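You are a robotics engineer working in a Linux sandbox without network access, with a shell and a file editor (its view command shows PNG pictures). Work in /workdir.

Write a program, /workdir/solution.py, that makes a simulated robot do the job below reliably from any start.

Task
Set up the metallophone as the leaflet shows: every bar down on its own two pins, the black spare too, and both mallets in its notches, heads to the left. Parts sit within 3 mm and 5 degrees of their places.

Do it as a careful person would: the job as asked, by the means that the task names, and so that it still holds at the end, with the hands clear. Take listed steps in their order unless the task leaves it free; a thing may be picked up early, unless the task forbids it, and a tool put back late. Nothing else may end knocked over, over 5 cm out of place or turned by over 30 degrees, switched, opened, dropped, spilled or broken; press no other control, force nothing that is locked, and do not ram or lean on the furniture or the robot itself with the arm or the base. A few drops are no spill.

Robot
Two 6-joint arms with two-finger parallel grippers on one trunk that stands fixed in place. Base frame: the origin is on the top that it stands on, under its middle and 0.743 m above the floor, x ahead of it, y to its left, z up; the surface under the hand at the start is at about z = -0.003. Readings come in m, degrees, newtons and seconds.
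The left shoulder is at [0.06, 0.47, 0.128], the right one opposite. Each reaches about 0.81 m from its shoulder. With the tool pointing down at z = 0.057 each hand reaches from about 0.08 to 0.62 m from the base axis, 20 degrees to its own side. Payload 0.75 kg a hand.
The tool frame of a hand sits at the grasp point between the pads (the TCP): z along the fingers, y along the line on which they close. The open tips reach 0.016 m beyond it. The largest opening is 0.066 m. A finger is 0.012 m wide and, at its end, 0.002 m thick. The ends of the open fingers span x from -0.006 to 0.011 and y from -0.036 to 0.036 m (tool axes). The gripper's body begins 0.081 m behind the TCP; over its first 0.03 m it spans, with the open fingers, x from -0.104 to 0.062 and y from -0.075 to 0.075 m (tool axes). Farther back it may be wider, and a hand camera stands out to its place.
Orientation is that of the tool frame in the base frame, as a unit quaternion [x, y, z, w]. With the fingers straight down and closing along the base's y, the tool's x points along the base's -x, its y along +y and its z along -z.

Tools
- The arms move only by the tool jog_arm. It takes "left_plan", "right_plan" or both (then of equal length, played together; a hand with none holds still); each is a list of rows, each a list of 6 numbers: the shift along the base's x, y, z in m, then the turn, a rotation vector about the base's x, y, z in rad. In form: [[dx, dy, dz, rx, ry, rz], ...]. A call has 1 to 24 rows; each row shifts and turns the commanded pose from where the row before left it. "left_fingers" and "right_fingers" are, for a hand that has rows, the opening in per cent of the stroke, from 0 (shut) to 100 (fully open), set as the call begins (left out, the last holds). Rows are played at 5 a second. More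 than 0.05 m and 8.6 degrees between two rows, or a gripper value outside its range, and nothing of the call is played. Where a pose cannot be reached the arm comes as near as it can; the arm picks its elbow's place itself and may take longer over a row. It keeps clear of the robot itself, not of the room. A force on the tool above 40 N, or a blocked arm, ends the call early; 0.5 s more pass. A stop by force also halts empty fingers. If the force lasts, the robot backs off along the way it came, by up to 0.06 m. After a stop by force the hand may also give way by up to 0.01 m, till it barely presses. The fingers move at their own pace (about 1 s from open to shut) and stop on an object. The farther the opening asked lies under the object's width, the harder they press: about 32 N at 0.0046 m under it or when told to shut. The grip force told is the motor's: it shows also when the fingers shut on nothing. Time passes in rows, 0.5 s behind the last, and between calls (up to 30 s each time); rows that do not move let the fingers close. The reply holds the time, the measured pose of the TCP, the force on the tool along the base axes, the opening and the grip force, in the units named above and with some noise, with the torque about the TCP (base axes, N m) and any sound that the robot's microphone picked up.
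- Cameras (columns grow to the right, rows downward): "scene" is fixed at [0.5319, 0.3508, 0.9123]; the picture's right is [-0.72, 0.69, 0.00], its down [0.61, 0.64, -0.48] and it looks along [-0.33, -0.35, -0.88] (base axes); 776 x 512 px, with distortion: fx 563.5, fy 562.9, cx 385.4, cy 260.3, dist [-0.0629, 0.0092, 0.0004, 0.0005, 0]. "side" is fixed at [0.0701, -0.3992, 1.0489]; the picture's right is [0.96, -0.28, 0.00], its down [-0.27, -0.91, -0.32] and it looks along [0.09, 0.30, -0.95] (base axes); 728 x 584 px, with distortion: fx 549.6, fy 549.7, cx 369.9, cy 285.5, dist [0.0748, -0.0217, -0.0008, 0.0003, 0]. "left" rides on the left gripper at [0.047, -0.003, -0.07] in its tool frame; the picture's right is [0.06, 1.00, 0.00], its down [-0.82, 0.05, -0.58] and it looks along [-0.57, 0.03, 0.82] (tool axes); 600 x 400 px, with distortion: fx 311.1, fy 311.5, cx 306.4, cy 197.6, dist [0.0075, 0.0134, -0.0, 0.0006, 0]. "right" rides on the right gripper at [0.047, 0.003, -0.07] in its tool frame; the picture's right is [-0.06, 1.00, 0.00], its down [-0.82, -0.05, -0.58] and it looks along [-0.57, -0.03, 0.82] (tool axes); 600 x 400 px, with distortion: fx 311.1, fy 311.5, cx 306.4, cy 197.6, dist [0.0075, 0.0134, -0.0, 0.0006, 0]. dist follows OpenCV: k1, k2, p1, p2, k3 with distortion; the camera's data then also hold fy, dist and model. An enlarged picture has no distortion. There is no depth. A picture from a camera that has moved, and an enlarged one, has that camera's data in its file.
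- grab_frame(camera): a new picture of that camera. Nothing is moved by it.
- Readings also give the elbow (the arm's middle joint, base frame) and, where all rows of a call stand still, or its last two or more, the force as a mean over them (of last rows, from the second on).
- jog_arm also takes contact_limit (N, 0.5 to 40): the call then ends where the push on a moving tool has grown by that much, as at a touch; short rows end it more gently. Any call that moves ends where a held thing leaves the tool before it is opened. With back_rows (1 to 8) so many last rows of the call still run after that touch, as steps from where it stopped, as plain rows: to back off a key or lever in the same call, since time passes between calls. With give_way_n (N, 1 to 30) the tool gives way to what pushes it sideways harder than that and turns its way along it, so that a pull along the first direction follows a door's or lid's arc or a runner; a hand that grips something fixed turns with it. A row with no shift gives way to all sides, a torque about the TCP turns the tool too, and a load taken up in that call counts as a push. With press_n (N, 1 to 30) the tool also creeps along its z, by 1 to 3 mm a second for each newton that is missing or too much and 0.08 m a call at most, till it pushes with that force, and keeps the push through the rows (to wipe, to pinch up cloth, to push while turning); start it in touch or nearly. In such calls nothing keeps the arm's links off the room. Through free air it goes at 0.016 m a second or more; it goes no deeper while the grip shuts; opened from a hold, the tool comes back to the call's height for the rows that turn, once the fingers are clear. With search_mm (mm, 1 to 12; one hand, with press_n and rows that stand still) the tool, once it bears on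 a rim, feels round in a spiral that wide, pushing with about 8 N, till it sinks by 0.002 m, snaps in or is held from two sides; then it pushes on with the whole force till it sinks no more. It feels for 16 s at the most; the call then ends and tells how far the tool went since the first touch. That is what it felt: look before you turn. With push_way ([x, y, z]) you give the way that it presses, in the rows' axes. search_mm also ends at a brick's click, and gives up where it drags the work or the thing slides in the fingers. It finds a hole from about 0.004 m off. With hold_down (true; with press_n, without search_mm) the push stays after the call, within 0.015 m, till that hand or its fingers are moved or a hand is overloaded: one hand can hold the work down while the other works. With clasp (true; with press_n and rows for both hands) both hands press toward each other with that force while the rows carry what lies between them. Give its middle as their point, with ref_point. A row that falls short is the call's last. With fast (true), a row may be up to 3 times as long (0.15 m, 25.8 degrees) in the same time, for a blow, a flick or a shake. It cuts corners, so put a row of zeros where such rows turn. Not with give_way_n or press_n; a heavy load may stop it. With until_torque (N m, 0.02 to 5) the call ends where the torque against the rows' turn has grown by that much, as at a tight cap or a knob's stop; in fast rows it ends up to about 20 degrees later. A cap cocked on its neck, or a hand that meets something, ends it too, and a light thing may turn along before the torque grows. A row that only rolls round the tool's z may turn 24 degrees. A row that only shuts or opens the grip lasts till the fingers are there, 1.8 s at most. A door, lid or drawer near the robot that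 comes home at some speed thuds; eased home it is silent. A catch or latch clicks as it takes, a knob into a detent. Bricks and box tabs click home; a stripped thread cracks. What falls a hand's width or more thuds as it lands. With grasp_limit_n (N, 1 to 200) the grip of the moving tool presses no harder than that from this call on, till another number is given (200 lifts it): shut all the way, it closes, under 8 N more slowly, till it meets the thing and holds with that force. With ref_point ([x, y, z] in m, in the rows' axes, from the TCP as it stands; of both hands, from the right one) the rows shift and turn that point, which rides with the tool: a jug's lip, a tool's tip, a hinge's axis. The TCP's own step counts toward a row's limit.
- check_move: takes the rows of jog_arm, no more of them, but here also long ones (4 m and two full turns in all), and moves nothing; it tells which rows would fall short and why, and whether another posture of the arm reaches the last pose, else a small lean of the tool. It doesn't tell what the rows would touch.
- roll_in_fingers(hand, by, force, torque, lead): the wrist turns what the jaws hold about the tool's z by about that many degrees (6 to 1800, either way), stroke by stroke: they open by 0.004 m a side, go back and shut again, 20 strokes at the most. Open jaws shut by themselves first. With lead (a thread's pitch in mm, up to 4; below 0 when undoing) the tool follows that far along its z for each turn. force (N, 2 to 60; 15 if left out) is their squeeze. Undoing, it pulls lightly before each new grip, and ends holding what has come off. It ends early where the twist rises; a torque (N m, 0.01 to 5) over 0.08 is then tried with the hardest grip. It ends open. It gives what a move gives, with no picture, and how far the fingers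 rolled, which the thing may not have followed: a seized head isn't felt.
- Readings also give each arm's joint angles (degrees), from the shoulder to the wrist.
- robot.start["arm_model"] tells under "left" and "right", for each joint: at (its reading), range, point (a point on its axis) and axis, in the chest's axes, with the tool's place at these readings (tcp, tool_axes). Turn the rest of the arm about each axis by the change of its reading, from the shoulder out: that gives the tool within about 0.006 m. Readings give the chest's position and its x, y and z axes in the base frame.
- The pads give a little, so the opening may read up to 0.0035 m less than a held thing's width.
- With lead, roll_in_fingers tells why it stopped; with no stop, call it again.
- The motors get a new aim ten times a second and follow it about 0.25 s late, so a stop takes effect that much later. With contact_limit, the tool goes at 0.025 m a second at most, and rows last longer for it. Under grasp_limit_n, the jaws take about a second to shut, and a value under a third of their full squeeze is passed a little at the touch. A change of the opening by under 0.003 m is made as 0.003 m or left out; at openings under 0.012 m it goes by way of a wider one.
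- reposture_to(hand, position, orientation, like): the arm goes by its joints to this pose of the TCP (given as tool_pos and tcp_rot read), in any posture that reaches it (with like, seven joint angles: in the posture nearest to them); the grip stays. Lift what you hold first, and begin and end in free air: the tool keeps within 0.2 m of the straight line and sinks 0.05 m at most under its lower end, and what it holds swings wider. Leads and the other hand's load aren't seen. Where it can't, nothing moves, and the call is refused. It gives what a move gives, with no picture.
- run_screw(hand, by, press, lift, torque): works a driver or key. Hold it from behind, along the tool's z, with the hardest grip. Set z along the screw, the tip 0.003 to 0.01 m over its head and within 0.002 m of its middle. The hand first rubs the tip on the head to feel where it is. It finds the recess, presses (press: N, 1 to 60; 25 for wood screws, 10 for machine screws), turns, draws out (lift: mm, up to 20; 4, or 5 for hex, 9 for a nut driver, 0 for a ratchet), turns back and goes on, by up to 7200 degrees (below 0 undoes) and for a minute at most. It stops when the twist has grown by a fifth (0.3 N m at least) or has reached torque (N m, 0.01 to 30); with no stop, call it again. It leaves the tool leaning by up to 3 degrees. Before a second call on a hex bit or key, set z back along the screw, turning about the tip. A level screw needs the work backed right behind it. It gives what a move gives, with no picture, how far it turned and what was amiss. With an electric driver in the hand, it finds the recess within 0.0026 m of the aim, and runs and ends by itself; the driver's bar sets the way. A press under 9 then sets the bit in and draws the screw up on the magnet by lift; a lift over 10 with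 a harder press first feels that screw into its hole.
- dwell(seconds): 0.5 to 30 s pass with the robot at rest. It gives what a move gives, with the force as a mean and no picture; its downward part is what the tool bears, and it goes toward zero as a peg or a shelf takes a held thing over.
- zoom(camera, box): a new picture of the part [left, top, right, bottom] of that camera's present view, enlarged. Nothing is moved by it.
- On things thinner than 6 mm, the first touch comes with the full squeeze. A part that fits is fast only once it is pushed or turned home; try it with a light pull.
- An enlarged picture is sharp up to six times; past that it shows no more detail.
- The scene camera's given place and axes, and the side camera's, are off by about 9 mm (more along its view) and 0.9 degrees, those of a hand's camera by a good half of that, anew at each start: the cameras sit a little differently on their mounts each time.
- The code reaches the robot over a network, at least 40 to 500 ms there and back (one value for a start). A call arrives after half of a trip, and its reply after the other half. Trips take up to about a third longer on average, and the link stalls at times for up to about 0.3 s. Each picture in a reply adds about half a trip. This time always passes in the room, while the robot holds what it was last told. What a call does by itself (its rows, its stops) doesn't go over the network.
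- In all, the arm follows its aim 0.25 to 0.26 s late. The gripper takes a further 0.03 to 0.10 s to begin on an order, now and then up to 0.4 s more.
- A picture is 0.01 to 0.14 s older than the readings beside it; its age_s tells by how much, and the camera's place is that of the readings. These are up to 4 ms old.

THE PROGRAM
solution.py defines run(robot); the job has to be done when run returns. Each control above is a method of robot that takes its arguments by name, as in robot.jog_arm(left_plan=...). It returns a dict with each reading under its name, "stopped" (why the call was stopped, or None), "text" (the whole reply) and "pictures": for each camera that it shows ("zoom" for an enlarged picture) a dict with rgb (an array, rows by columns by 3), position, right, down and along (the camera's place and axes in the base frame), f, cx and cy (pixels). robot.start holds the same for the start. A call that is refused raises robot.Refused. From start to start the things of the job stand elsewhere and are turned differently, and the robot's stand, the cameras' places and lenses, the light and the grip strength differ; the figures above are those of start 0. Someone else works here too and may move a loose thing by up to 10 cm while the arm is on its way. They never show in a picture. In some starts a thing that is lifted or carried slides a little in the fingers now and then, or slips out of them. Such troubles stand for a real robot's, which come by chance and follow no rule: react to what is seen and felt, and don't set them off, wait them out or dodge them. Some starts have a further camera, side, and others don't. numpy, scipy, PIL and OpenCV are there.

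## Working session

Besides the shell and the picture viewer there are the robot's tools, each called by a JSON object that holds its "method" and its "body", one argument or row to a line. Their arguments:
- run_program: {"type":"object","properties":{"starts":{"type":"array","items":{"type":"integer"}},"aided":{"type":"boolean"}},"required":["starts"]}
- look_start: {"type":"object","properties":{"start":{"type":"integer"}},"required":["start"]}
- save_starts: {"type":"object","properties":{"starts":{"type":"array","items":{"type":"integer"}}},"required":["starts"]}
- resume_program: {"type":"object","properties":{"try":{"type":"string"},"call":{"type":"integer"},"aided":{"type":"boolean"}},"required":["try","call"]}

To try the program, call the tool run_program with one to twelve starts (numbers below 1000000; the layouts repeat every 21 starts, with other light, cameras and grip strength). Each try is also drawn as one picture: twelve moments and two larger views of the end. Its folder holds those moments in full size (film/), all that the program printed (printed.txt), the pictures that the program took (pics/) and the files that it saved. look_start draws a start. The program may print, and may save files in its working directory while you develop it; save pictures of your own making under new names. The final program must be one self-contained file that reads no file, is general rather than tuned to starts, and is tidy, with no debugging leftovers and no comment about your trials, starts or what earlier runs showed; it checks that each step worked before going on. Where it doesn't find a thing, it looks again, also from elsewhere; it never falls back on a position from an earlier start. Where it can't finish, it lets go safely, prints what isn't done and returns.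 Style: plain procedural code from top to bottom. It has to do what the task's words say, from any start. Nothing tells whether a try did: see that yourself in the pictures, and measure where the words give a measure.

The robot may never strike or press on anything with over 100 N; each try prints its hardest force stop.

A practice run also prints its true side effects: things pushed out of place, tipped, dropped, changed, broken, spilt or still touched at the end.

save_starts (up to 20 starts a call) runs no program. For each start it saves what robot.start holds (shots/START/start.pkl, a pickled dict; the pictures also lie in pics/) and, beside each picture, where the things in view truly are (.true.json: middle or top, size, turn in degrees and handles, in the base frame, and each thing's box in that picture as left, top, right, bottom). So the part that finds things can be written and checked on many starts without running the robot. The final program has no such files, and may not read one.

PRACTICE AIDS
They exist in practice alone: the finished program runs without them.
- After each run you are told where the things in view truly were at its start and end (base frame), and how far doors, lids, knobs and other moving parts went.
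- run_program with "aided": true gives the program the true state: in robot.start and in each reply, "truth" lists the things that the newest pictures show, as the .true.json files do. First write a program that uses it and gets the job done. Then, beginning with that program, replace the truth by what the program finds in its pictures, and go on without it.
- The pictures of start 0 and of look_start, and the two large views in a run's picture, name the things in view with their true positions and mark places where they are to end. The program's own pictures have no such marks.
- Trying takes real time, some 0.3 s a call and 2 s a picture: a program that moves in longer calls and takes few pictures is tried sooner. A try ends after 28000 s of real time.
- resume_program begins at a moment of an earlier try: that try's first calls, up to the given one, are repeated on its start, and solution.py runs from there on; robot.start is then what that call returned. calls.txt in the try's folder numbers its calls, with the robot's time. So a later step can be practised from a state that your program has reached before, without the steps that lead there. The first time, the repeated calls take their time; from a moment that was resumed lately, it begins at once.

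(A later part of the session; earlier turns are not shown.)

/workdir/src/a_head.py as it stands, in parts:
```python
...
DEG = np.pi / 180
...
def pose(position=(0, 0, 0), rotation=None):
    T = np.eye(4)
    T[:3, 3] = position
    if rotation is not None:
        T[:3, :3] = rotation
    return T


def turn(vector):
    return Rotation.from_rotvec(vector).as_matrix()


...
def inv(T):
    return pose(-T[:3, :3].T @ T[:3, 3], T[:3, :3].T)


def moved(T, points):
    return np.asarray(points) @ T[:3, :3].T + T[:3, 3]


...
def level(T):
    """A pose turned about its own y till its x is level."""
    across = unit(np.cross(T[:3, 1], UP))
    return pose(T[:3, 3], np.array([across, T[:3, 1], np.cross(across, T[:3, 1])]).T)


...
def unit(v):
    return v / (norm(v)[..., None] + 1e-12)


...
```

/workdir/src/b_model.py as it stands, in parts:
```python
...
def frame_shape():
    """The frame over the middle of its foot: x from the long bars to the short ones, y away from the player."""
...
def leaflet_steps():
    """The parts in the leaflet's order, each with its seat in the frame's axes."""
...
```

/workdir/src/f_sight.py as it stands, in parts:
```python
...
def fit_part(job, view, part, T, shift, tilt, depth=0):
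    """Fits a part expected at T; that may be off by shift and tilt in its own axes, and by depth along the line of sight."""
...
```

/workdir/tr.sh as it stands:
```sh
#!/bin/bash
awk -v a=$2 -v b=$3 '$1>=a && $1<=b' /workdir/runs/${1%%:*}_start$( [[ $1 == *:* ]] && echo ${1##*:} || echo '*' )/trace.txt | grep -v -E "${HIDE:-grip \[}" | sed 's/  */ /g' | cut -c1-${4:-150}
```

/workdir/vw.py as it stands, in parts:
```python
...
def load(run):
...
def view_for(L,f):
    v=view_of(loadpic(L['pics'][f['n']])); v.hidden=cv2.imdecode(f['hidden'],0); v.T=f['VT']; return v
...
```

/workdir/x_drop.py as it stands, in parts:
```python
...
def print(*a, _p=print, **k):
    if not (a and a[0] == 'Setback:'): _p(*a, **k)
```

View /workdir/m0.png

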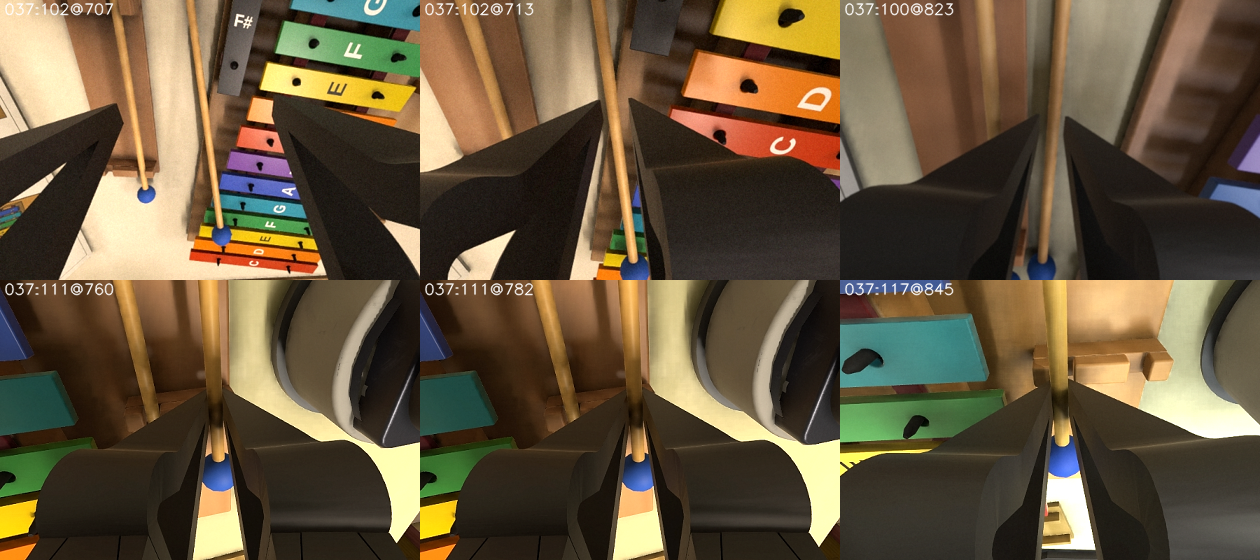

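```bash
cd /workdir; cat > t65.py <<'EOF'
from vw import *
def case(run,n):
    L=load(run); st=pickle.loads(L['states'][max(k for k in L['states'] if k<=n)])
    job=SimpleNamespace(parts=leaflet_steps(),frame_shape=frame_shape(),**st['job'])
    for p,f in zip(job.parts,st['parts']): vars(p).update(f)
    f=max([f for f in L['fits'] if f['n']==n and f['what']=='ball'][:1],key=lambda f:f['support']); v=view_for(L,f)
    part=job.parts[-1]; part.rest=None; part.T=level(v.T@f['T'])
    return L,job,part,v
for run,n in [('037:102',707),('037:102',711),('037:102',713),('037:102',722),('037:102',732),('037:100',821),('037:100',823),('037:100',907),('033:7',1037),('033:5',1214)][int(sys.argv[1])::2]:
    try: L,job,part,v=case(run,n)
    except ValueError: print('none',run,n); continue
    ax=unit(np.cross([0,1,0],moved(inv(part.T),v.T[:3,3]))); out=[]
    for a in (8,4,0,-4,-8,-12,-16):
        f=fit_part(job,v,part,part.T@pose(rotation=turn(ax*a*DEG)),(1,2,1),(1,1,0.7),2)
        out.append('%.0f:%.2f'%(np.degrees(np.arcsin(f.T[2,1])),f.support))
    print(run,n,*out)
EOF
python3 t65.py 0 & python3 t65.py 1; wait; HIDE="spot|fit#|worth|seat\?|inspect|grasp|advance|travel|down " ./tr.sh 037:111 738 764 100 | head -24;  HIDE="spot|fit#|worth|seat\?|inspect|grasp|advance|travel|down " ./tr.sh 037:117 842 848 100
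```

```text
037:102 711 9:0.78 5:0.79 1:0.81 -3:0.82 -7:0.85 -11:0.88 -15:0.93
037:102 722 7:0.84 3:0.85 -1:0.86 -5:0.89 -9:0.92 -13:0.97 -17:0.99
037:100 821 17:0.80 13:0.78 9:0.80 5:0.83 1:0.86 -3:0.92 -7:0.91
037:100 907 18:0.74 14:0.75 10:0.72 6:0.77 2:0.81 -2:0.87 -6:0.75
033:5 1214 11:0.82 7:0.82 3:0.83 -1:0.89 -5:0.94 -9:0.94 -13:0.89
037:102 707 9:0.81 5:0.80 1:0.82 -3:0.84 -7:0.84 -11:0.90 -15:0.92
037:102 713 8:0.75 4:0.75 0:0.76 -3:0.79 -7:0.82 -11:0.86 -15:0.95
037:102 732 7:0.84 3:0.88 -1:0.88 -5:0.90 -9:0.91 -13:0.97 -17:0.99
037:100 823 17:0.75 13:0.77 9:0.76 5:0.79 1:0.86 -3:0.90 -7:0.80
033:7 1037 11:0.80 7:0.96 3:0.93 -1:0.85 -5:0.82 -9:0.82 -13:0.81
 741 1777.3 tip [-1.3 59.3 17.6] True
 742 1780.8 go r [221. 24.1 58.8] left [1.3 0.5 7. ] [ 0.2 0. -0.3] w 27.2
 743 1780.8 tip [ -2.1 42.2 -11.2] True
 745 1785.8 go r [216.7 27. 86.8] left [ 0.2 -3.8 -7.9] [-1.1 -0. -0.1] w 5.1
 746 1787.0 go r [216.9 23.2 103.9] left [ 0. -0.3 -0.9] [ 0.2 0. -0. ] w 5.1
 746 1787.0 deliver
 748 1789.5 grip [ -0.1 39.7 -11.4] w 5.1
 748 1789.5 seat_load
 750 1795.8 grip [ -0.1 39.8 -11.4] w 5.1
 750 1795.8 misfit 2.21 [14.3 14.9]
 752 1800.5 grip [ -0.1 39.8 -11.4] w 5.1
 752 1800.5 misfit 2.00 [14.4 13.7]
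 754 1805.3 grip [ -0.1 39.8 -11.4] w 5.1
 754 1805.3 misfit 0.80 [14.3 13.5]
 755 1808.8 go r [88.1 19.3 32. ] left [ 1.2 1.5 13.6] [ 1.2 0.1 -0.3] w 5.1
 756 1808.8 grip [ -0.1 39.8 -11.4] w 5.1
 756 1808.8 misfit 2.05 [14.2 10.7]
 757 1812.4 go r [89.1 20.9 50.5] left [ 0.4 -0.1 -4.7] [ 0.1 -0.1 -0.4] w 5.1
 758 1812.4 grip [ -0.1 39.8 -11.4] w 5.1
 758 1812.4 slip_in False
 760 1818.1 grip [ -0.1 39.8 -11.4] w 5.1
 760 1818.1 misfit 3.03 [14.2 15.5]
 762 1822.7 grip [ -0.1 39.8 -11.4] w 5.1
 762 1822.7 misfit 1.19 [14.3 13. ]
 843 1988.2 grip [ 0.1 30.6 -11.8] w 5.1
 843 1988.2 misfit 2.74 [16.3 14.3]
 845 1992.6 grip [ 0.1 30.5 -11.8] w 5.1
 845 1992.6 misfit 2.69 [16.4 14.6]
 847 1997.0 grip [ 0. 30.5 -11.8] w 5.1
 847 1997.0 misfit 2.97 [16.3 15.2]
 848 2000.1 !! stopped in row 9 (right hand): the force on the tool passed its limit at 45 N (the re
 848 2000.1 SETBACK the right arm was stopped: stopped in row 9 (right hand): the force on the tool 
 848 2000.1 deliver
```

```bash
cd /workdir && wc -l src/*.py && cat src/h_job.py
```

```text
   101 src/a_head.py
   131 src/b_model.py
   266 src/c_track.py
   265 src/d_arm.py
   229 src/e_find.py
   364 src/f_sight.py
   210 src/g_plan.py
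   438 src/h_job.py
   103 src/z_debug.py
  2107 total


# ---------------------------------------------------------------- taking and setting down

def above(arm, T):
    """A tool pose raised to where the hand can come and go."""
    return lifted(arm, T, max(TRAVEL, lowest_point(arm, T) + 0.05))


def hover_over(job, part, move):
    """Brings the open hand over a part so that its camera sees it, and takes a picture."""
    arm = move.arm
    take_turn(job, arm)
    ahead = 0.012 if part.is_bar else 0.08 + move.way * (0.092 - move.place)
    for share in (1, 0.5, 0):
        T = above(arm, level(part.T) @ pose((0, share * ahead * move.way, 0)) @ move.grip)
        if joints_for(arm, T) is not None:
            break
    travel(arm, T)
    view = look(arm)
    if over_frame(job, part.T, 0):
        need_frame(job, arm, view, 1)
    return view


def note_seat(job, part, T):
    """Counts a part as seated if this pose has it down in its seat, and tells whether it does."""
    miss = moved(inv(job.frame @ part.seat) @ T, part.keys) - part.keys
    seated = norm(miss[:, :2] / part.play).max() < 1 and np.abs(miss[:, 2]).max() < 3.5 * MM
    if seated:
        rest = inv(job.frame) @ T
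        part.rest = flat(*rest[:2, 3], part.seat[2, 3], yaw_of(rest))
    return seated


def sight_seated(job, view, part):
    """Tells whether a seated part still shows in its seat, and notes how it lies within its play there."""
    fit = fit_part(job, view, part, job.frame @ part.rest, (1, 1 if part.is_bar else 2.5, 0.2), (0.2, 0.2, 0.8))
    return fit.found and note_seat(job, part, fit.T)


def inspect(job, part, move):
    """Looks at a part from above and brings what is known of it up to date."""
    view = hover_over(job, part, move)
    if not sight_part(job, view, part):
        part.ruled_out.append(part.T[:2, 3])
        part.score, part.strayed_from = 0.0, part.T if part.strayed_from is None else part.strayed_from
        raise Setback('the %s is not where it was seen' % part.name)
    if part.is_bar:
        read_letter(view, part)
    if not to_be_turned(part):
        note_seat(job, part, part.T)
    for other in job.parts:
        if other is not part and other.rest is not None and gap_between(job.frame @ other.rest, part, part.T) < 0.06:
            sight_seated(job, view, other)


def holds(arm, part):
    return part.width - part.sinks < arm.width < part.width + 0.5 * MM


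def line_up(job, part, move):
    """Brings the open fingers right over a part, look by look; tells whether they got there."""
    arm, poised = move.arm, shifted(move.grip, UP * (part.thick + DEPTH + 0.012))
    start = above(arm, part.T @ move.grip)
    if norm(step_between(tool_pose(arm), start) * [1, 1, 0, 0.1, 0.1, 0.1]) > 0.035:
        travel(arm, start, 0)
    jog(arm, np.zeros((1, 6)), move.opening)
    for attempt in range(7):
        come_down(arm, part.T @ poised)
        if (tool_pose(arm) - part.T @ poised)[2, 3] > 9 * MM or not sight_again(job, arm, part):
            return False
        miss = twist_of(inv(part.T @ poised) @ tool_pose(arm))
        if abs(miss[1]) < (move.opening - part.width) * (0.3 + 0.03 * attempt) and norm(miss[:3]) < 9 * MM:
            return True
    return False


def reach_for(job, part, move):
    """Lowers the lined-up fingers on both sides of a part, less deep if it lies on another; tells whether they got there."""
    arm, leeway, held_back = move.arm, 2.5 * MM, 0.0
    if on_another(job, part, move.place):
        move.grip, leeway = shifted(move.grip, UP * (DEPTH + MM)), MM
    for attempt in range(3):
        go(arm, part.T @ move.grip, 0.005, settle=3)
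        held_back += (tool_pose(arm) - part.T @ move.grip)[2, 3]
        sight_again(job, arm, part)
        too_high = (tool_pose(arm) - part.T @ move.grip)[2, 3] / leeway
        if -1 < too_high < 0.8 + 0.4 * attempt or held_back > 5.5 * MM:
            break
    return too_high < 2


def shut_on(part, move):
    """Shuts the fingers on a part, which they turn square to themselves."""
    arm = move.arm
    jog(arm, np.zeros((3, 6)), 0.0)
    if not holds(arm, part):
        jog(arm, np.zeros((2, 6)), max(move.opening, arm.width + SLIM))
        raise Setback('the fingers did not get hold of the %s' % part.name)
    grip = inv(tool_pose(arm)) @ part.T
    along = unit(grip[:3, 1] * [1, 0, 1])
    across = np.array([0, np.sign(grip[1, 0]), 0]) if part.is_bar else unit(grip[:3, 0] - along * (along @ grip[:3, 0]))
    middle = moved(grip, (0, move.place, 0)) * [1, 0, 1] - along * move.place
    arm.held, arm.grip = part, pose(middle, np.array([across, along, np.cross(across, along)]).T)
    arm.move, move.source = move, arm.joints


def grasp(job, part, move):
    job.touched = True
    part.missed.append(move.place)
    if not (line_up(job, part, move) and reach_for(job, part, move)):
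        raise Setback('the fingers did not get down beside the %s' % part.name)
    shut_on(part, move)
    part.missed.pop()


def draw_up(arm):
    go(arm, shifted(tool_pose(arm), UP * 0.021), 0.005, settle=0)
    rise(arm)


def watch(job, arm, scale):
    """Where the held part is, seen together with the frame."""
    if not holds(arm, arm.held):
        raise Setback('the %s has left the fingers' % arm.held.name)
    view = look(arm)
    sight_load(job, arm, view, scale)
    need_frame(job, arm, view, scale)
    return tool_pose(arm) @ arm.grip


def let_go(arm, opening):
    part, arm.held = arm.held, None
    part.T = level(tool_pose(arm) @ arm.grip)
    arm.move.grip = inv(part.T) @ tool_pose(arm)
    jog(arm, np.zeros((3, 6)), opening)
    draw_up(arm)


def slip_in(job, arm, goal):
    """Lowers the held part from right above its seat; tells whether the seat has taken it, and lifts it off if not.

    A round stick that is well past the corner of its notch drops in by itself.
    """
    part = arm.held
    for _ in range(2):
        go(arm, shifted(goal, UP * (part.entry - 7 * MM)) @ inv(arm.grip), 0.003)
        aside, heights = misfit(part, watch(job, arm, 0.6), goal)
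        if aside < 2.5 * MM and heights.max() < part.entry - 3.5 * MM:
            go(arm, shifted(tool_pose(arm), -UP * (heights.mean() + 0.5 * MM)), 0.003, settle=2)
            return True
        if not part.is_bar and aside < 3.5 * MM and heights.min() < 2.5 * MM and heights.max() < 5.7 * MM:
            return True
        if aside > 2 * MM or (not part.is_bar and np.ptp(heights) > 4.5 * MM):
            break
    go(arm, shifted(tool_pose(arm), UP * (part.entry + 8 * MM - heights.min())), 0.005)
    watch(job, arm, 1)
    return False


def seat_load(job, arm, seat):
    """Steers the held part till its keys are right above their seats, and sets it down; a new try swings it a little."""
    part, goal, swings = arm.held, seat, cycle((0.35, -0.35, 0, 0.7, -0.7))
    for attempt in range(12):
        come_down(arm, shifted(goal, UP * (part.entry + 4.5 * MM)) @ inv(arm.grip), 0.85 if attempt else 1.0)
        aside, heights = misfit(part, watch(job, arm, 0.4 if attempt else 0.7), goal)
        lined_up = aside < (1.3 + 0.06 * attempt) * MM and np.ptp(heights) < (3 if part.is_bar else 6) * MM
        if lined_up and heights.mean() < part.entry + 0.009:
            if slip_in(job, arm, goal):
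                return let_go(arm, part.width + SLIM)
            goal = seat @ flat(0, 0, 0, next(swings) * DEG)
    job.frame_in_doubt = True
    raise Setback('the %s does not go into its seat' % part.name)


def lay_down(job, arm, T):
    """Lowers the hand over a place on the frame's board till it or its load touches, and lets go."""
    go(arm, shifted(T, UP * (BOARD * MM + 0.03 - lowest_point(arm, T))), settle=3)
    watch(job, arm, 0.7)
    held_back, gap = 0.0, 1.0
    while gap > 1.5 * MM and held_back < 7 * MM:
        go(arm, shifted(T, UP * (BOARD * MM - lowest_point(arm, T))), 0.004, settle=3)
        gap = lowest_point(arm, tool_pose(arm)) - BOARD * MM
        held_back += gap
    let_go(arm, arm.held.width + 0.012)


def take_over(job, bar, move):
    """Steers the open fingers to a bar that the other hand holds up, look by look, and shuts them."""
    arm, gaps = move.arm, [0.05, 0.02, 0.0]
    for attempt in range(9):
        miss = sight_offered(job, arm, bar, attempt == 0) @ move.grip @ pose(-UP * gaps[0])
        miss = twist_of(inv(miss) @ tool_pose(arm))
        if norm(miss / [0.007, 0.003, 0.002, 0.07, 0.07, 0.07]) < (2.5 if gaps[0] else 1):
            gaps.pop(0)
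        if not gaps:
            return shut_on(bar, move)
        go(arm, bar.T @ move.grip @ pose(-UP * gaps[0]), 0.006)
    raise Setback('the %s hand does not get to the %s' % (arm.name, bar.name))


def turn_over(job, giver):
    """Passes a bar that was taken face down to the other hand, which then holds it face up; returns that arm."""
    bar, taker = giver.held, next(arm for arm in job.arms if arm is not giver)
    bar.turnings += 1
    meeting, move = plan_hand_over(job, giver, taker)
    take_turn(job, giver)
    rise(giver, 0.15)
    travel(giver, meeting @ OVER @ inv(giver.grip))
    bar.T = tool_pose(giver) @ giver.grip @ OVER
    travel(taker, bar.T @ move.grip @ pose((0.02, 0, -0.08)))
    take_over(job, bar, move)
    giver.held, bar.face_down, move.source = None, False, joints_for(taker, job.frame @ move.goal @ move.grip)
    jog(giver, np.zeros((3, 6)), 0.05)
    go(giver, tool_pose(giver) @ pose(-UP * 0.05), settle=0)
    return taker


def put_back(job, arm):
    """Returns the held part to where it was taken from."""
    take_turn(job, arm)
    T = tool_at(arm, arm.move.source + arm.offset)[0]
    arm.held.missed.append(arm.move.place)
    arm.held.score = 0.0
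    travel(arm, above(arm, T))
    come_down(arm, shifted(T, UP * 0.012))
    go(arm, T, 0.004)
    let_go(arm, arm.move.opening)


def give_up_load(job):
    """Lowers a hand that still holds a part where it is, step by step till something touches, and lets go."""
    for arm in job.arms:
        while arm.held is not None:
            before = tool_pose(arm)
            go(arm, shifted(before, -UP * 6 * MM), 0.004, settle=3)
            if (before - tool_pose(arm))[2, 3] < 2 * MM or lowest_point(arm, tool_pose(arm)) < 2 * MM:
                let_go(arm, arm.held.width + SLIM)


def note_losses(job):
    """A part that has left the fingers is first looked for under the hand."""
    for arm in job.arms:
        if arm.held is not None and arm.width < max(arm.held.width - 5.2 * MM, 1.5 * MM):
            T = tool_pose(arm) @ arm.grip
            arm.held.T = flat(*T[:2, 3], 0.03 if over_frame(job, T, 0) else 0.012, yaw_of(T))
            arm.held.ruled_out, arm.held.strayed_from, arm.held = [], arm.held.T, None


# ---------------------------------------------------------------- the job

def lay_flat(job, bar):
    """Takes a bar that stands on edge by its faces, and leans it over on the frame's board so that it comes to lie on one."""
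    quarter = 90 * np.sign(bar.T[2, 0])
    upright = SimpleNamespace(**{**vars(bar), 'T': rolled(bar.T, quarter), 'width': bar.thick, 'belly': bar.width / 2,
                                 'shape': placed(bar.shape[:1], rolled(pose(), -quarter))})
    bar.score, lean = 0.0, quarter * (-0.42 if bar.face_down else 0.42)
    goals = [rolled(shifted(place, UP * (upright.belly - bar.belly)), lean) for place in lay_bys(job, bar)]
    move = goals and best_move(job, upright, upright.T, goals, np.zeros(len(goals)), bar.grips[-1] * lean >= 0)
    if not move:
        raise Setback('the %s stands on edge out of reach' % bar.name)
    hover_over(job, upright, move)
    grasp(job, upright, move)
    draw_up(move.arm)
    deliver(job, move.arm)
    bar.T, bar.score = shifted(upright.T, UP * (bar.belly - upright.belly)), SURE


def coax_free(job, bar, move):
    """Draws a bar that lies tight against something toward the bare table, with the shut fingers on its top."""
    arm = move.arm
    bar.missed.append(move.place)
    way = bar.T[:3, 0] * bare_side(look(arm), bar)
    if line_up(job, bar, move):
        jog(arm, np.zeros((3, 6)), 0.0)
        go(arm, bar.T @ shifted(move.grip, UP * (bar.thick + DEPTH - 3 * MM)), 0.004)
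        go(arm, shifted(tool_pose(arm), way * 0.018), 0.003)


def choose_upper(job, mallet):
    """The two mallets are alike, so of two that lie together the upper one goes first."""
    for other in loose_parts(job, mallet):
        mine, its = (moved(part.T, part.ends.mean(0)) for part in (mallet, other))
        if not other.is_bar and norm((its - mine)[:2]) < 0.022 and its[2] > mine[2]:
            mallet.T, other.T = other.T, mallet.T


def fetch(job, part):
    """Finds a part, looks at it closely and takes it, unless it sits in its seat or has to be freed or laid flat first."""
    if part.score < SURE:
        search(job, part)
    move = plan_move(job, part)
    for _ in range(4):
        arm, expected = move.arm, part.T
        inspect(job, part, move)
        surprise = norm((part.T - expected)[:2, 3])
        if part.rest is not None:
            return
        if on_edge(part.T) and on_edge(expected) and surprise < 0.015:
            return lay_flat(job, part)
        if not part.is_bar:
            choose_upper(job, part)
        move = plan_move(job, part)
        if move.arm is arm and surprise < 0.05 and not on_edge(part.T):
            if hemmed_in(job, part):
                coax_free(job, part, move)
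            else:
                grasp(job, part, move)
            return draw_up(arm)


def deliver(job, arm):
    """Takes the held part to its seat or to a place on the way."""
    part, move = arm.held, arm.move
    goal = job.frame @ move.goal
    take_turn(job, arm)
    travel(arm, above(arm, goal @ move.grip))
    watch(job, arm, 1)
    if move.seating:
        seat_load(job, arm, goal)
        inspect(job, part, move)
    else:
        lay_down(job, arm, goal @ move.grip)


def get_ready(job, part):
    """Frees the hands of other parts and of a grip that has failed twice, and settles where the frame and the arms are."""
    for arm in job.arms:
        if arm.held is not None and (arm.held is not part or arm.move.tries >= 2):
            put_back(job, arm)
    if job.frame_in_doubt:
        locate_frame(job)
    for arm in job.arms:
        if arm.adrift:
            calibrate(job, arm)


def advance(job, part):
    """One go at a part, from whatever state the last one has left."""
    get_ready(job, part)
    if all(arm.held is None for arm in job.arms):
        fetch(job, part)
    for arm in job.arms:
        if arm.held is part:
            arm.move.tries += 1
            return deliver(job, turn_over(job, arm) if to_be_turned(part) else arm)


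def attempt(job, step, *details):
    """Runs a step and tells whether it went through."""
    try:
        step(job, *details)
        return True
    except (Setback, job.robot.Refused) as trouble:
        print('Setback:', trouble)
        note_losses(job)
        return False


def set_up(job, part):
    for _ in range(9):
        if part.rest is None and part.goes < 20:
            part.goes += 1
            attempt(job, advance, part)


def centre(job, part):
    """Draws a mallet that lies in its notches along them to its place."""
    get_ready(job, part)
    along, shift, part.T = job.frame[:3, 0], (part.seat - part.rest)[0, 3], job.frame @ part.rest
    move = best_move(job, part, part.T, [part.T])
    if move is None:
        raise Setback('the %s is out of reach' % part.name)
    arm, part.rest = move.arm, None
    hover_over(job, part, move)
    grasp(job, part, move)
    goal = shifted(tool_pose(arm), shift * along + 1.5 * MM * UP)
    for _ in range(5):
        go(arm, goal, 0.002)
        if abs((goal - tool_pose(arm))[:3, 3] @ along) < 0.6 * MM:
            break
    let_go(arm, part.width + SLIM)
    inspect(job, part, move)


def off_centre(part, limit):
    return not part.is_bar and part.rest is not None and abs((part.seat - part.rest)[0, 3]) > limit


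def review(job):
    """Looks over the whole instrument; a part that doesn't show in its seat is to be looked at closely again."""
    locate_frame(job)
    doubted = [part for part in job.parts if part.rest is not None]
    for camera in job.cameras:
        wide = view_of(job.robot.start['pictures'][camera])
        corners = project(wide, moved(inv(wide.T) @ job.frame, list(product((-0.22, 0.22), (-0.15, 0.15), (0, 0.06)))))
        box = np.clip([corners.min(0), corners.max(0)], 0, wide.size - 1).astype(int).ravel().tolist()
        view = aligned(job, view_of(job.robot.zoom(camera=camera, box=box)['pictures']['zoom']))
        doubted = [part for part in doubted if not sight_seated(job, view, part)]
        if not doubted:
            break
    for part in doubted:
        part.T, part.rest = job.frame @ part.rest, None


def stand_clear(job):
    for arm in job.arms:
        if arm.held is not None:
            put_back(job, arm)
    for arm in job.arms:
        park(arm)


def run(robot):
    cameras = [camera for camera in ('side', 'scene') if camera in robot.start['pictures']]
    job = SimpleNamespace(robot=robot, arms=[make_arm(robot, 'left'), make_arm(robot, 'right')], cameras=cameras,
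                          parts=leaflet_steps(), frame=None, frame_shape=frame_shape(), frame_in_doubt=True, touched=False)
    for part in job.parts:
        part.grips = grips_for(part)
    for camera in cameras:
        note_places(job, view_of(robot.start['pictures'][camera]), job.parts[0])
    for part in job.parts:
        set_up(job, part)
    for _ in range(5):
        attempt(job, stand_clear)
        job.touched = not attempt(job, review)
        for part in job.parts:
            set_up(job, part)
            if off_centre(part, 1.6 * MM):
                attempt(job, centre, part)
                set_up(job, part)
        if not job.touched:
            break
    if not any(attempt(job, stand_clear) for _ in range(3)):
        attempt(job, give_up_load)
    missing = [part.name for part in job.parts if part.rest is None or part.face_down or off_centre(part, 3 * MM)]
    print('Not done: ' + ', '.join(missing) if missing else 'The metallophone is set up.')
```

```bash
cd /workdir && cat src/f_sight.py
```

```text
# ---------------------------------------------------------------- keeping track of where the things are

SURE, HEIGHTS = 0.7, (0.018, 0.003, 0.034, 0.052)
ON_EDGE = list(product((0.011, 0.026, 0.053), (13, 7)))


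def around(T, reach):
    return np.array([T[:2, 3] - reach, T[:2, 3] + reach])


def scenery(job, but=None):
    """The frame with the parts that sit on it, in the frame's axes."""
    seated = [part for part in job.parts if part.rest is not None and part is not but]
    return job.frame_shape + [s for part in seated for s in placed(part.shape, part.rest, 0.2)]


def over_frame(job, T, margin):
    return np.all(np.abs(moved(inv(job.frame), T[:3, 3])[:2]) < np.add((0.19, 0.118), margin))


def take_turn(job, arm):
    for other in job.arms:
        if other is not arm:
            park(other)


def aligned(job, view):
    """A picture from afar, its camera placed so that the frame is where it is believed to be."""
    if not job.frame_in_doubt:
        fit = fit_pose(view, inv(view.T) @ job.frame, scenery(job), doubt(10, 1.0, inv(job.frame) @ view.T))
        if fit.support > 0.5 and fit.count > 40:
            view.T = job.frame @ inv(fit.T)
    return view


def all_views(job, near=None):
    """Pictures of the table, one by one: from the fixed cameras, then from the hands, nearest to a pose first.

    A post that the arm doesn't get to is not tried again.
    """
    for arm in job.arms:
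        park(arm)
    for camera in job.cameras:
        yield view_of(job.robot.grab_frame(camera=camera)['pictures'][camera])
    posts = [(arm, post, stance(arm, *post)) for arm in job.arms for post in arm.posts]
    if near is not None:
        posts.sort(key=lambda entry: norm(entry[2][:2, 3] - near[:2, 3]))
    for arm, post, T in posts:
        take_turn(job, arm)
        arm.posts.remove(post)
        travel(arm, T)
        arm.posts.append(post)
        yield look(arm)


def locate_frame(job):
    for view in all_views(job, flat(MIDDLE, 0, 0)):
        fit = find_frame(view, TABLE, scenery(job))
        if fit is not None:
            T = view.T @ fit.T
            job.frame, job.frame_in_doubt = flat(*T[:2, 3], 0, yaw_of(T)), False
            for arm in job.arms:
                arm.adrift = True
            return
    raise Setback('the frame is not to be seen')


def wrong_colour(view, shape, covers):
    """How much of the bars of a shape (camera's axes) shows another colour than their own, from 0 to 1."""
    spots, misfits = np.array(list(product((-0.6, 0.6), np.linspace(-0.9, 0.9, 10), (1,)))), [np.zeros(3)]
    for s in shape:
        if s.kind == 'box' and s.colour in HUES:
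            points = s.c + spots @ s.A.T
            pixels = project(view, points)
            seen = in_sight(view, pixels) & (first_hit(covers, points, -1)[1] > 1)
            misfits.append(colour_misfit(sample(view.pale, pixels[None])[0], s.colour, white_of(view))[seen])
    return np.concatenate(misfits).clip(0, 1).mean()


def fit_frame(view, T, shape, cov, covers):
    fit = fit_pose(view, T, shape, cov, covers)
    fit.merit = fit.support - 0.3 * wrong_colour(view, placed(shape, fit.T), covers)
    return fit


def sight_frame(job, arm, view, scale):
    """Fits the frame in a hand's picture and corrects the arm's offsets by it; tells whether the frame was there.

    One pin is like the next, so after a long move the fit has to beat those that are one pin off.
    """
    covers = [] if arm.held is None else placed(arm.held.shape, inv(arm.mount) @ arm.grip)
    for part in job.parts:
        if part.rest is None and part is not arm.held and part.score >= SURE and over_frame(job, part.T, 0):
            covers += placed(part.shape, inv(view.T) @ part.T)
    T, shape, cov = inv(view.T) @ job.frame, scenery(job), doubt(3, 0.8, inv(job.frame) @ tool_pose(arm))
    near, wide = (3.5, 6) if arm.adrift else (scale, 3)
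    fit = fit_frame(view, T, shape, cov * near ** 2, covers)
    if fit.support < 0.72:
        rival = fit_frame(view, T, shape, cov * wide ** 2, covers)
        fit = rival if rival.merit > fit.merit + 0.1 and rival.support > 0.62 and rival.count > 30 else fit
    if scale >= 1:
        rivals = [fit_frame(view, fit.T @ pose((step * MM, 0, 0)), shape, cov / 2, covers) for step in (-PITCH, PITCH)]
        rival = max(rivals, key=lambda rival: rival.merit)
        fit = rival if rival.merit > fit.merit + 0.08 and rival.support > 0.62 and rival.count > max(fit.count, 60) else fit
    if fit.support < (0.62 if arm.adrift else 0.45) or fit.count < 30 * arm.adrift or fit.off > 6:
        return False
    view.T, arm.adrift = job.frame @ inv(fit.T), False
    arm.offset = solve_joints(arm, view.T @ inv(arm.mount), arm.joints + arm.offset) - arm.joints
    return True


def need_frame(job, arm, view, scale):
    if not sight_frame(job, arm, view, scale):
        job.frame_in_doubt = True
        raise Setback('the frame is not where it was')


def sight_fingers(arm, view):
    """Finds how the camera sits on the hand by where it shows the empty fingers."""
    view.hidden[:] = 0
    cov = doubt(np.array([4, 3.5, 6]), 0.4, arm.told_mount)
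    arm.finger_fits.append(fit_pose(view, inv(arm.told_mount), finger_outline(arm.width), cov))
    best = max(fit.support for fit in arm.finger_fits)
    errors = [twist_of(inv(fit.T @ arm.told_mount)) for fit in arm.finger_fits if fit.support >= 0.8 * best]
    arm.mount = arm.told_mount @ twist(np.median(errors, 0))
    view.T = tool_pose(arm) @ arm.mount
    hide_fingers(view, arm.mount, arm.width)


def calibrate(job, arm):
    """Finds how the arm's readings err by looking at the frame from high above, then from nearer."""
    take_turn(job, arm)
    x, y, _ = (job.frame[:3, 3] - arm.points[1]) * [1, -np.sign(arm.points[1, 1]), 1]
    seen = 0
    for swing, short, height in ((0, 0.12, 0.2), (-6, 0.09, 0.16), (0, 0.06, 0.13)):
        radius = min(np.hypot(x, y) - (0 if arm.held else short), 0.5)
        travel(arm, stance(arm, min(np.arctan2(y, x) / DEG + swing, 72), radius, height))
        view = look(arm)
        if arm.held is None and len(arm.finger_fits) < 3:
            sight_fingers(arm, view)
        seen += sight_frame(job, arm, view, 1.2)
    if seen < 2:
        job.frame_in_doubt = True
        raise Setback('the %s hand does not see the frame where it should be' % arm.name)


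def vacant(job, part, T):
    """Whether a pose is other than that of a seated part; one of the same colour is more easily mistaken for this one."""
    for other in job.parts:
        if other.rest is not None and other.is_bar == part.is_bar:
            there, near = inv(job.frame @ other.rest) @ T, (0.012, 0.04) if other.colour == part.colour else (0.011, 0.012)
            if abs(there[1, 1]) > 0.99 and np.all(np.abs(there[:2, 3]) < near):
                return False
    return True


def spot(job, view, area, part, height, width=BAR_WIDTH):
    """Runs the finder for all parts of one kind; a list of (part, pose, score) for those that are still loose."""
    if part.is_bar:
        found = find_bars(view, area, [other for other in job.parts if other.is_bar], height + part.thick / 2, width)
        return [(bar, T @ flat(0, 0, 0, np.pi * (letter_way(view, T, bar) < 0)), score) for bar, T, score in found
                if bar.rest is None and vacant(job, bar, T)]
    mallets = sorted((other for other in job.parts if not other.is_bar), key=lambda other: other is not part)
    found = [(T, score) for _, T, score in find_mallets(view, area, mallets, height) if vacant(job, part, T)]
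    found.sort(key=lambda entry: -entry[1] if part.T is None else norm(entry[0][:2, 3] - part.T[:2, 3]))
    return [(mallet, T, score) for mallet, (T, score) in zip(mallets, found) if mallet.rest is None]


def note_places(job, view, part):
    """Keeps the best place seen so far for each part.

    Heights other than the racks' are tried for this part alone, and a bar that has strayed may stand on edge.
    """
    sweeps = [(TABLE, height, BAR_WIDTH) for height in HEIGHTS]
    if part.is_bar and part.strayed_from is not None:
        sweeps += [(around(part.strayed_from, 0.25), height, width) for height, width in ON_EDGE]
    for area, height, width in sweeps:
        for thing, T, score in spot(job, view, area, part, height, width):
            score += 0 if height == HEIGHTS[0] else -1 if thing is not part else -0.05 if width == BAR_WIDTH else 0.07
            if score > thing.score and all(norm(T[:2, 3] - place) > 0.015 for place in thing.ruled_out):
                thing.T, thing.score = T, score
        if part.score >= SURE:
            return


def search(job, part):
    """Looks for a part from one place after another till it is fairly sure where that lies."""
    near, part.score = part.T, 0.0
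    for view in all_views(job, near):
        note_places(job, aligned(job, view), part)
        if part.score >= SURE:
            return
    if part.score < 0.5 or part.T[0, 3] > job.frame[0, 3] + 0.25:
        part.score, part.ruled_out = 0.0, []
        raise Setback('the %s is not to be seen' % part.name)
    part.score = SURE


def fit_part(job, view, part, T, shift, tilt, depth=0):
    """Fits a part expected at T; that may be off by shift and tilt in its own axes, and by depth along the line of sight."""
    others = placed(scenery(job, part), inv(view.T) @ job.frame) if over_frame(job, T, 0.1) else []
    middle = part.keys.mean(0) * 0.6
    cov = doubt(np.array(shift), np.array(tilt) * [1, 1 if part.is_bar else 0.01, 1], pose(middle))
    sight = unit(moved(inv(T), view.T[:3, 3]) - middle) * depth * MM
    cov[:3, :3] += np.outer(sight, sight)
    fit = fit_pose(view, inv(view.T) @ T, part.shape, cov, others, 'wood' if part.is_bar else 'shade')
    fit.T, fit.others = view.T @ fit.T, others
    fit.found = fit.support > 0.66 and fit.count > 12 and fit.off < 6
    if fit.found:
        backing = [fit.good[fit.edges.owner == k] for k in range(len(part.shape))]
        fit.found = all(good.mean() > 0.35 for good in backing if len(good) > 9)
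    return fit


def lie_of(part, T):
    """How a part that was fitted at T is taken to lie: a slight roll is taken for none."""
    return T if part.is_bar and abs(T[2, 0]) > 0.12 else level(T)


def worth(job, view, part, fit):
    """How well a fit stands for a loose part. A bar has to show both sides, its colour, sheen or not, and no stray marks."""
    if not fit.found or not vacant(job, part, fit.T):
        return 0.0
    if not part.is_bar:
        return merit_of(fit)
    sides = fit.edges.normal[fit.edges.long & (fit.good > 0.5)]
    if not 5 <= np.sum(sides @ sides[:1].T < 0) <= len(sides) - 5:
        return 0.0
    along = np.arange(4 * MM - part.length / 2, part.length / 2 - 4 * MM, MM)
    face = np.stack(np.broadcast_arrays(np.array([-7.2, -1.5, 1.5, 7.2]) * MM, along[:, None], part.belly), -1)
    face = moved(inv(view.T) @ fit.T, face)
    pixels = project(view, face)
    seen = in_sight(view, pixels).all(1) & (first_hit(fit.others, face[:, 1], -1)[1] > 0.97)
    left, one, two, right = np.moveaxis(sample(view.pale, pixels)[seen], 1, 0)
    if seen.sum() < 20 or np.percentile(colour_misfit(np.r_[left, right], part.colour, white_of(view)), 30) > 0.8:
        return 0.0
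    marks = np.maximum(norm(one - (left + right) / 2), norm(two - (left + right) / 2)) - norm(left - right) > 0.25
    reach = np.abs(along[seen])
    bare = (reach > 0.011) & (np.abs(reach - part.keys[1, 1]) > (0.022 if over_frame(job, fit.T, 0) else 0.006))
    return merit_of(fit) - 0.25 * (np.sum(marks & bare) > 2)


def guesses(job, view, part):
    """Fits of a part, the likeliest first, each with the other things that the finder saw beside it."""
    if misfit(part, part.T, job.frame @ part.seat)[0] < 8 * MM:
        shift, tilt = ((1, 1.5, 0.8), (0.8, 1, 1)) if part.is_bar else ((1.5, 4, 0.4), (0.3, 1, 1))
        fit = fit_part(job, view, part, job.frame @ part.seat, shift, tilt)
        fit.support += 0.06
        yield fit, []
    for k, height in enumerate((*(part.T[2, 3] + np.array([0, 9, -9]) * MM), *HEIGHTS[1:])):
        found = spot(job, view, around(part.T, 0.19), part, height)
        for thing, T, _ in found:
            if thing is part:
                yield fit_part(job, view, part, T, (2, 3, 2), (7, 3, 1.5), 8), found
        if k == 1:
            yield fit_part(job, view, part, part.T, (7, 8, 8), (10, 5, 6)), found


def rolled_fits(job, view, bar, best):
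    """Fits of a bar that leans or stands on edge, given the best fit of it lying flat, if there is one."""
    starts, rolls = [level(best.T)] if best else [], (12, 25)
    if not best or best.support < 0.87:
        found = [(score, T) for height, width in ON_EDGE
                 for thing, T, score in spot(job, view, around(bar.T, 0.14), bar, height, width) if thing is bar]
        found.sort(key=lambda entry: 2 * gap_between(entry[1], bar, bar.T) - entry[0])
        starts, rolls = starts + [T for _, T in found[:2]], (12, 25, 45, 65, 90)
        yield from (fit_part(job, view, bar, rolled(level(bar.T), roll), (8, 8, 7), (6, 8, 8)) for roll in (-90, 90))
    for T, roll, side in product(starts, rolls, (-1, 1)):
        yield fit_part(job, view, bar, rolled(T, side * roll), (2, 4, 2), (5, 5, 1 + roll / 15), 8)


def sight_part(job, view, part):
    """Finds a part near where it is believed to be in a hand's picture, and its neighbours too."""
    best, most, seen = None, 0.64, []
    for fit, found in guesses(job, view, part):
        merit = worth(job, view, part, fit)
        if merit > most:
            best, most, seen = fit, merit, found
        if most > 0.87:
            break
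    if part.is_bar and (part.strayed_from is not None or part.missed):
        for fit in rolled_fits(job, view, part, best):
            merit = worth(job, view, part, fit) - 0.02
            if merit > max(most, 0.8) and fit.count > 40:
                best, most = fit, merit
    if best is None:
        return False
    part.T, part.score = lie_of(part, best.T), 1.0
    for thing, T, score in seen:
        if thing is not part and score > 0.5 and gap_between(T, part, part.T) < 0.07:
            fit = fit_part(job, view, thing, T, (2, 3, 2), (10, 3, 1.5), 8)
            elsewhere = thing.score >= SURE and gap_between(fit.T, thing, thing.T) > 0.03
            if worth(job, view, thing, fit) > (0.9 if elsewhere else 0.75) and gap_between(fit.T, part, part.T) > 0.012:
                thing.T, thing.score = level(fit.T), max(thing.score, score)
    return True


def sight_again(job, arm, part):
    """Brings the pose of a part under the open hand up to date; tells whether it showed."""
    view = look(arm)
    for wide in (1, 2.5):
        fit = fit_part(job, view, part, part.T, (2 * wide, 2 * wide, 2), (2 * wide, 0.5 * wide ** 2, wide), 3 * wide)
        if fit.found:
            part.T = lie_of(part, fit.T)
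            return True
    return False


def sight_offered(job, arm, bar, afresh):
    """The pose of a bar that the other hand holds up before this one."""
    view, starts = look(arm), [bar.T]
    if afresh:
        upright = SimpleNamespace(**{**vars(view), 'T': inv(bar.T) @ view.T})
        for _, T, _ in find_bars(upright, around(pose(), 0.14), [bar], bar.belly):
            starts.append(bar.T @ T @ flat(0, 0, 0, np.pi * (T[1, 1] < 0)))
    fits = [fit_part(job, view, bar, T, (wide, wide, wide), (wide / 2, 2, wide / 2), wide)
            for T in starts for wide in ((4, 10) if afresh else (2, 5))]
    fit = max(fits, key=merit_of)
    if fit.support < 0.55 or fit.count < 40:
        raise Setback('the %s hand does not see the %s' % (arm.name, bar.name))
    bar.T = fit.T
    return bar.T


def bare_side(view, part):
    """The side of a part, -1 or 1 along its x, on which the picture is more like the pale table."""
    def unlike(side):
        spots = np.linspace(*part.ends, 20) + side * (part.width / 2 + np.reshape([4, 8, 12], (3, 1, 1)) * MM) * [1, 0, 0]
        pixels = project(view, moved(inv(view.T) @ part.T, spots))
        seen = in_sight(view, pixels)
        return np.sum(norm(sample(view.tone, pixels) - tone(white_of(view))) * seen) / (seen.sum() + 1)

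    return min((-1, 1), key=unlike)


def read_letter(view, bar):
    """Settles which way round a bar lies; one that shows no letter lies face down."""
    ink = ink_on(view, bar.T)
    if ink is not None:
        bar.face_down = np.percentile(np.ptp(ink[:, 6:-6], axis=0), 70) < 0.15
    if letter_way(view, bar.T, bar) < -0.3:
        bar.T = bar.T @ flat(0, 0, 0, np.pi)


def sight_load(job, arm, view, scale):
    """Measures how the held part sits in the fingers; it may have slid or tipped."""
    tool, fits = view.T @ inv(arm.mount), []
    for wide in (scale, 3, 8):
        shift, tilt = (0.7, 2.5 * wide, min(1.2 * wide, 4)), (3 * wide, max(0.15 * wide ** 2, 0.3), 0.7)
        fits.append(fit_part(job, view, arm.held, tool @ arm.grip, shift, tilt))
        if fits[-1].found and fits[-1].support > 0.86:
            break
    fit = max(fits, key=lambda fit: fit.found + fit.support + 0.05 * (fit is fits[0]))
    if not fit.found:
        raise Setback('the %s is not seen in the fingers' % arm.held.name)
    arm.grip = inv(tool) @ fit.T


def misfit(part, T, goal):
    """How far a part's keys are from their places at a goal: the larger sideways miss, and their two heights."""
    miss = moved(T, part.keys) - moved(goal, part.keys)
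    return norm(miss[:, :2]).max(), miss[:, 2]
```

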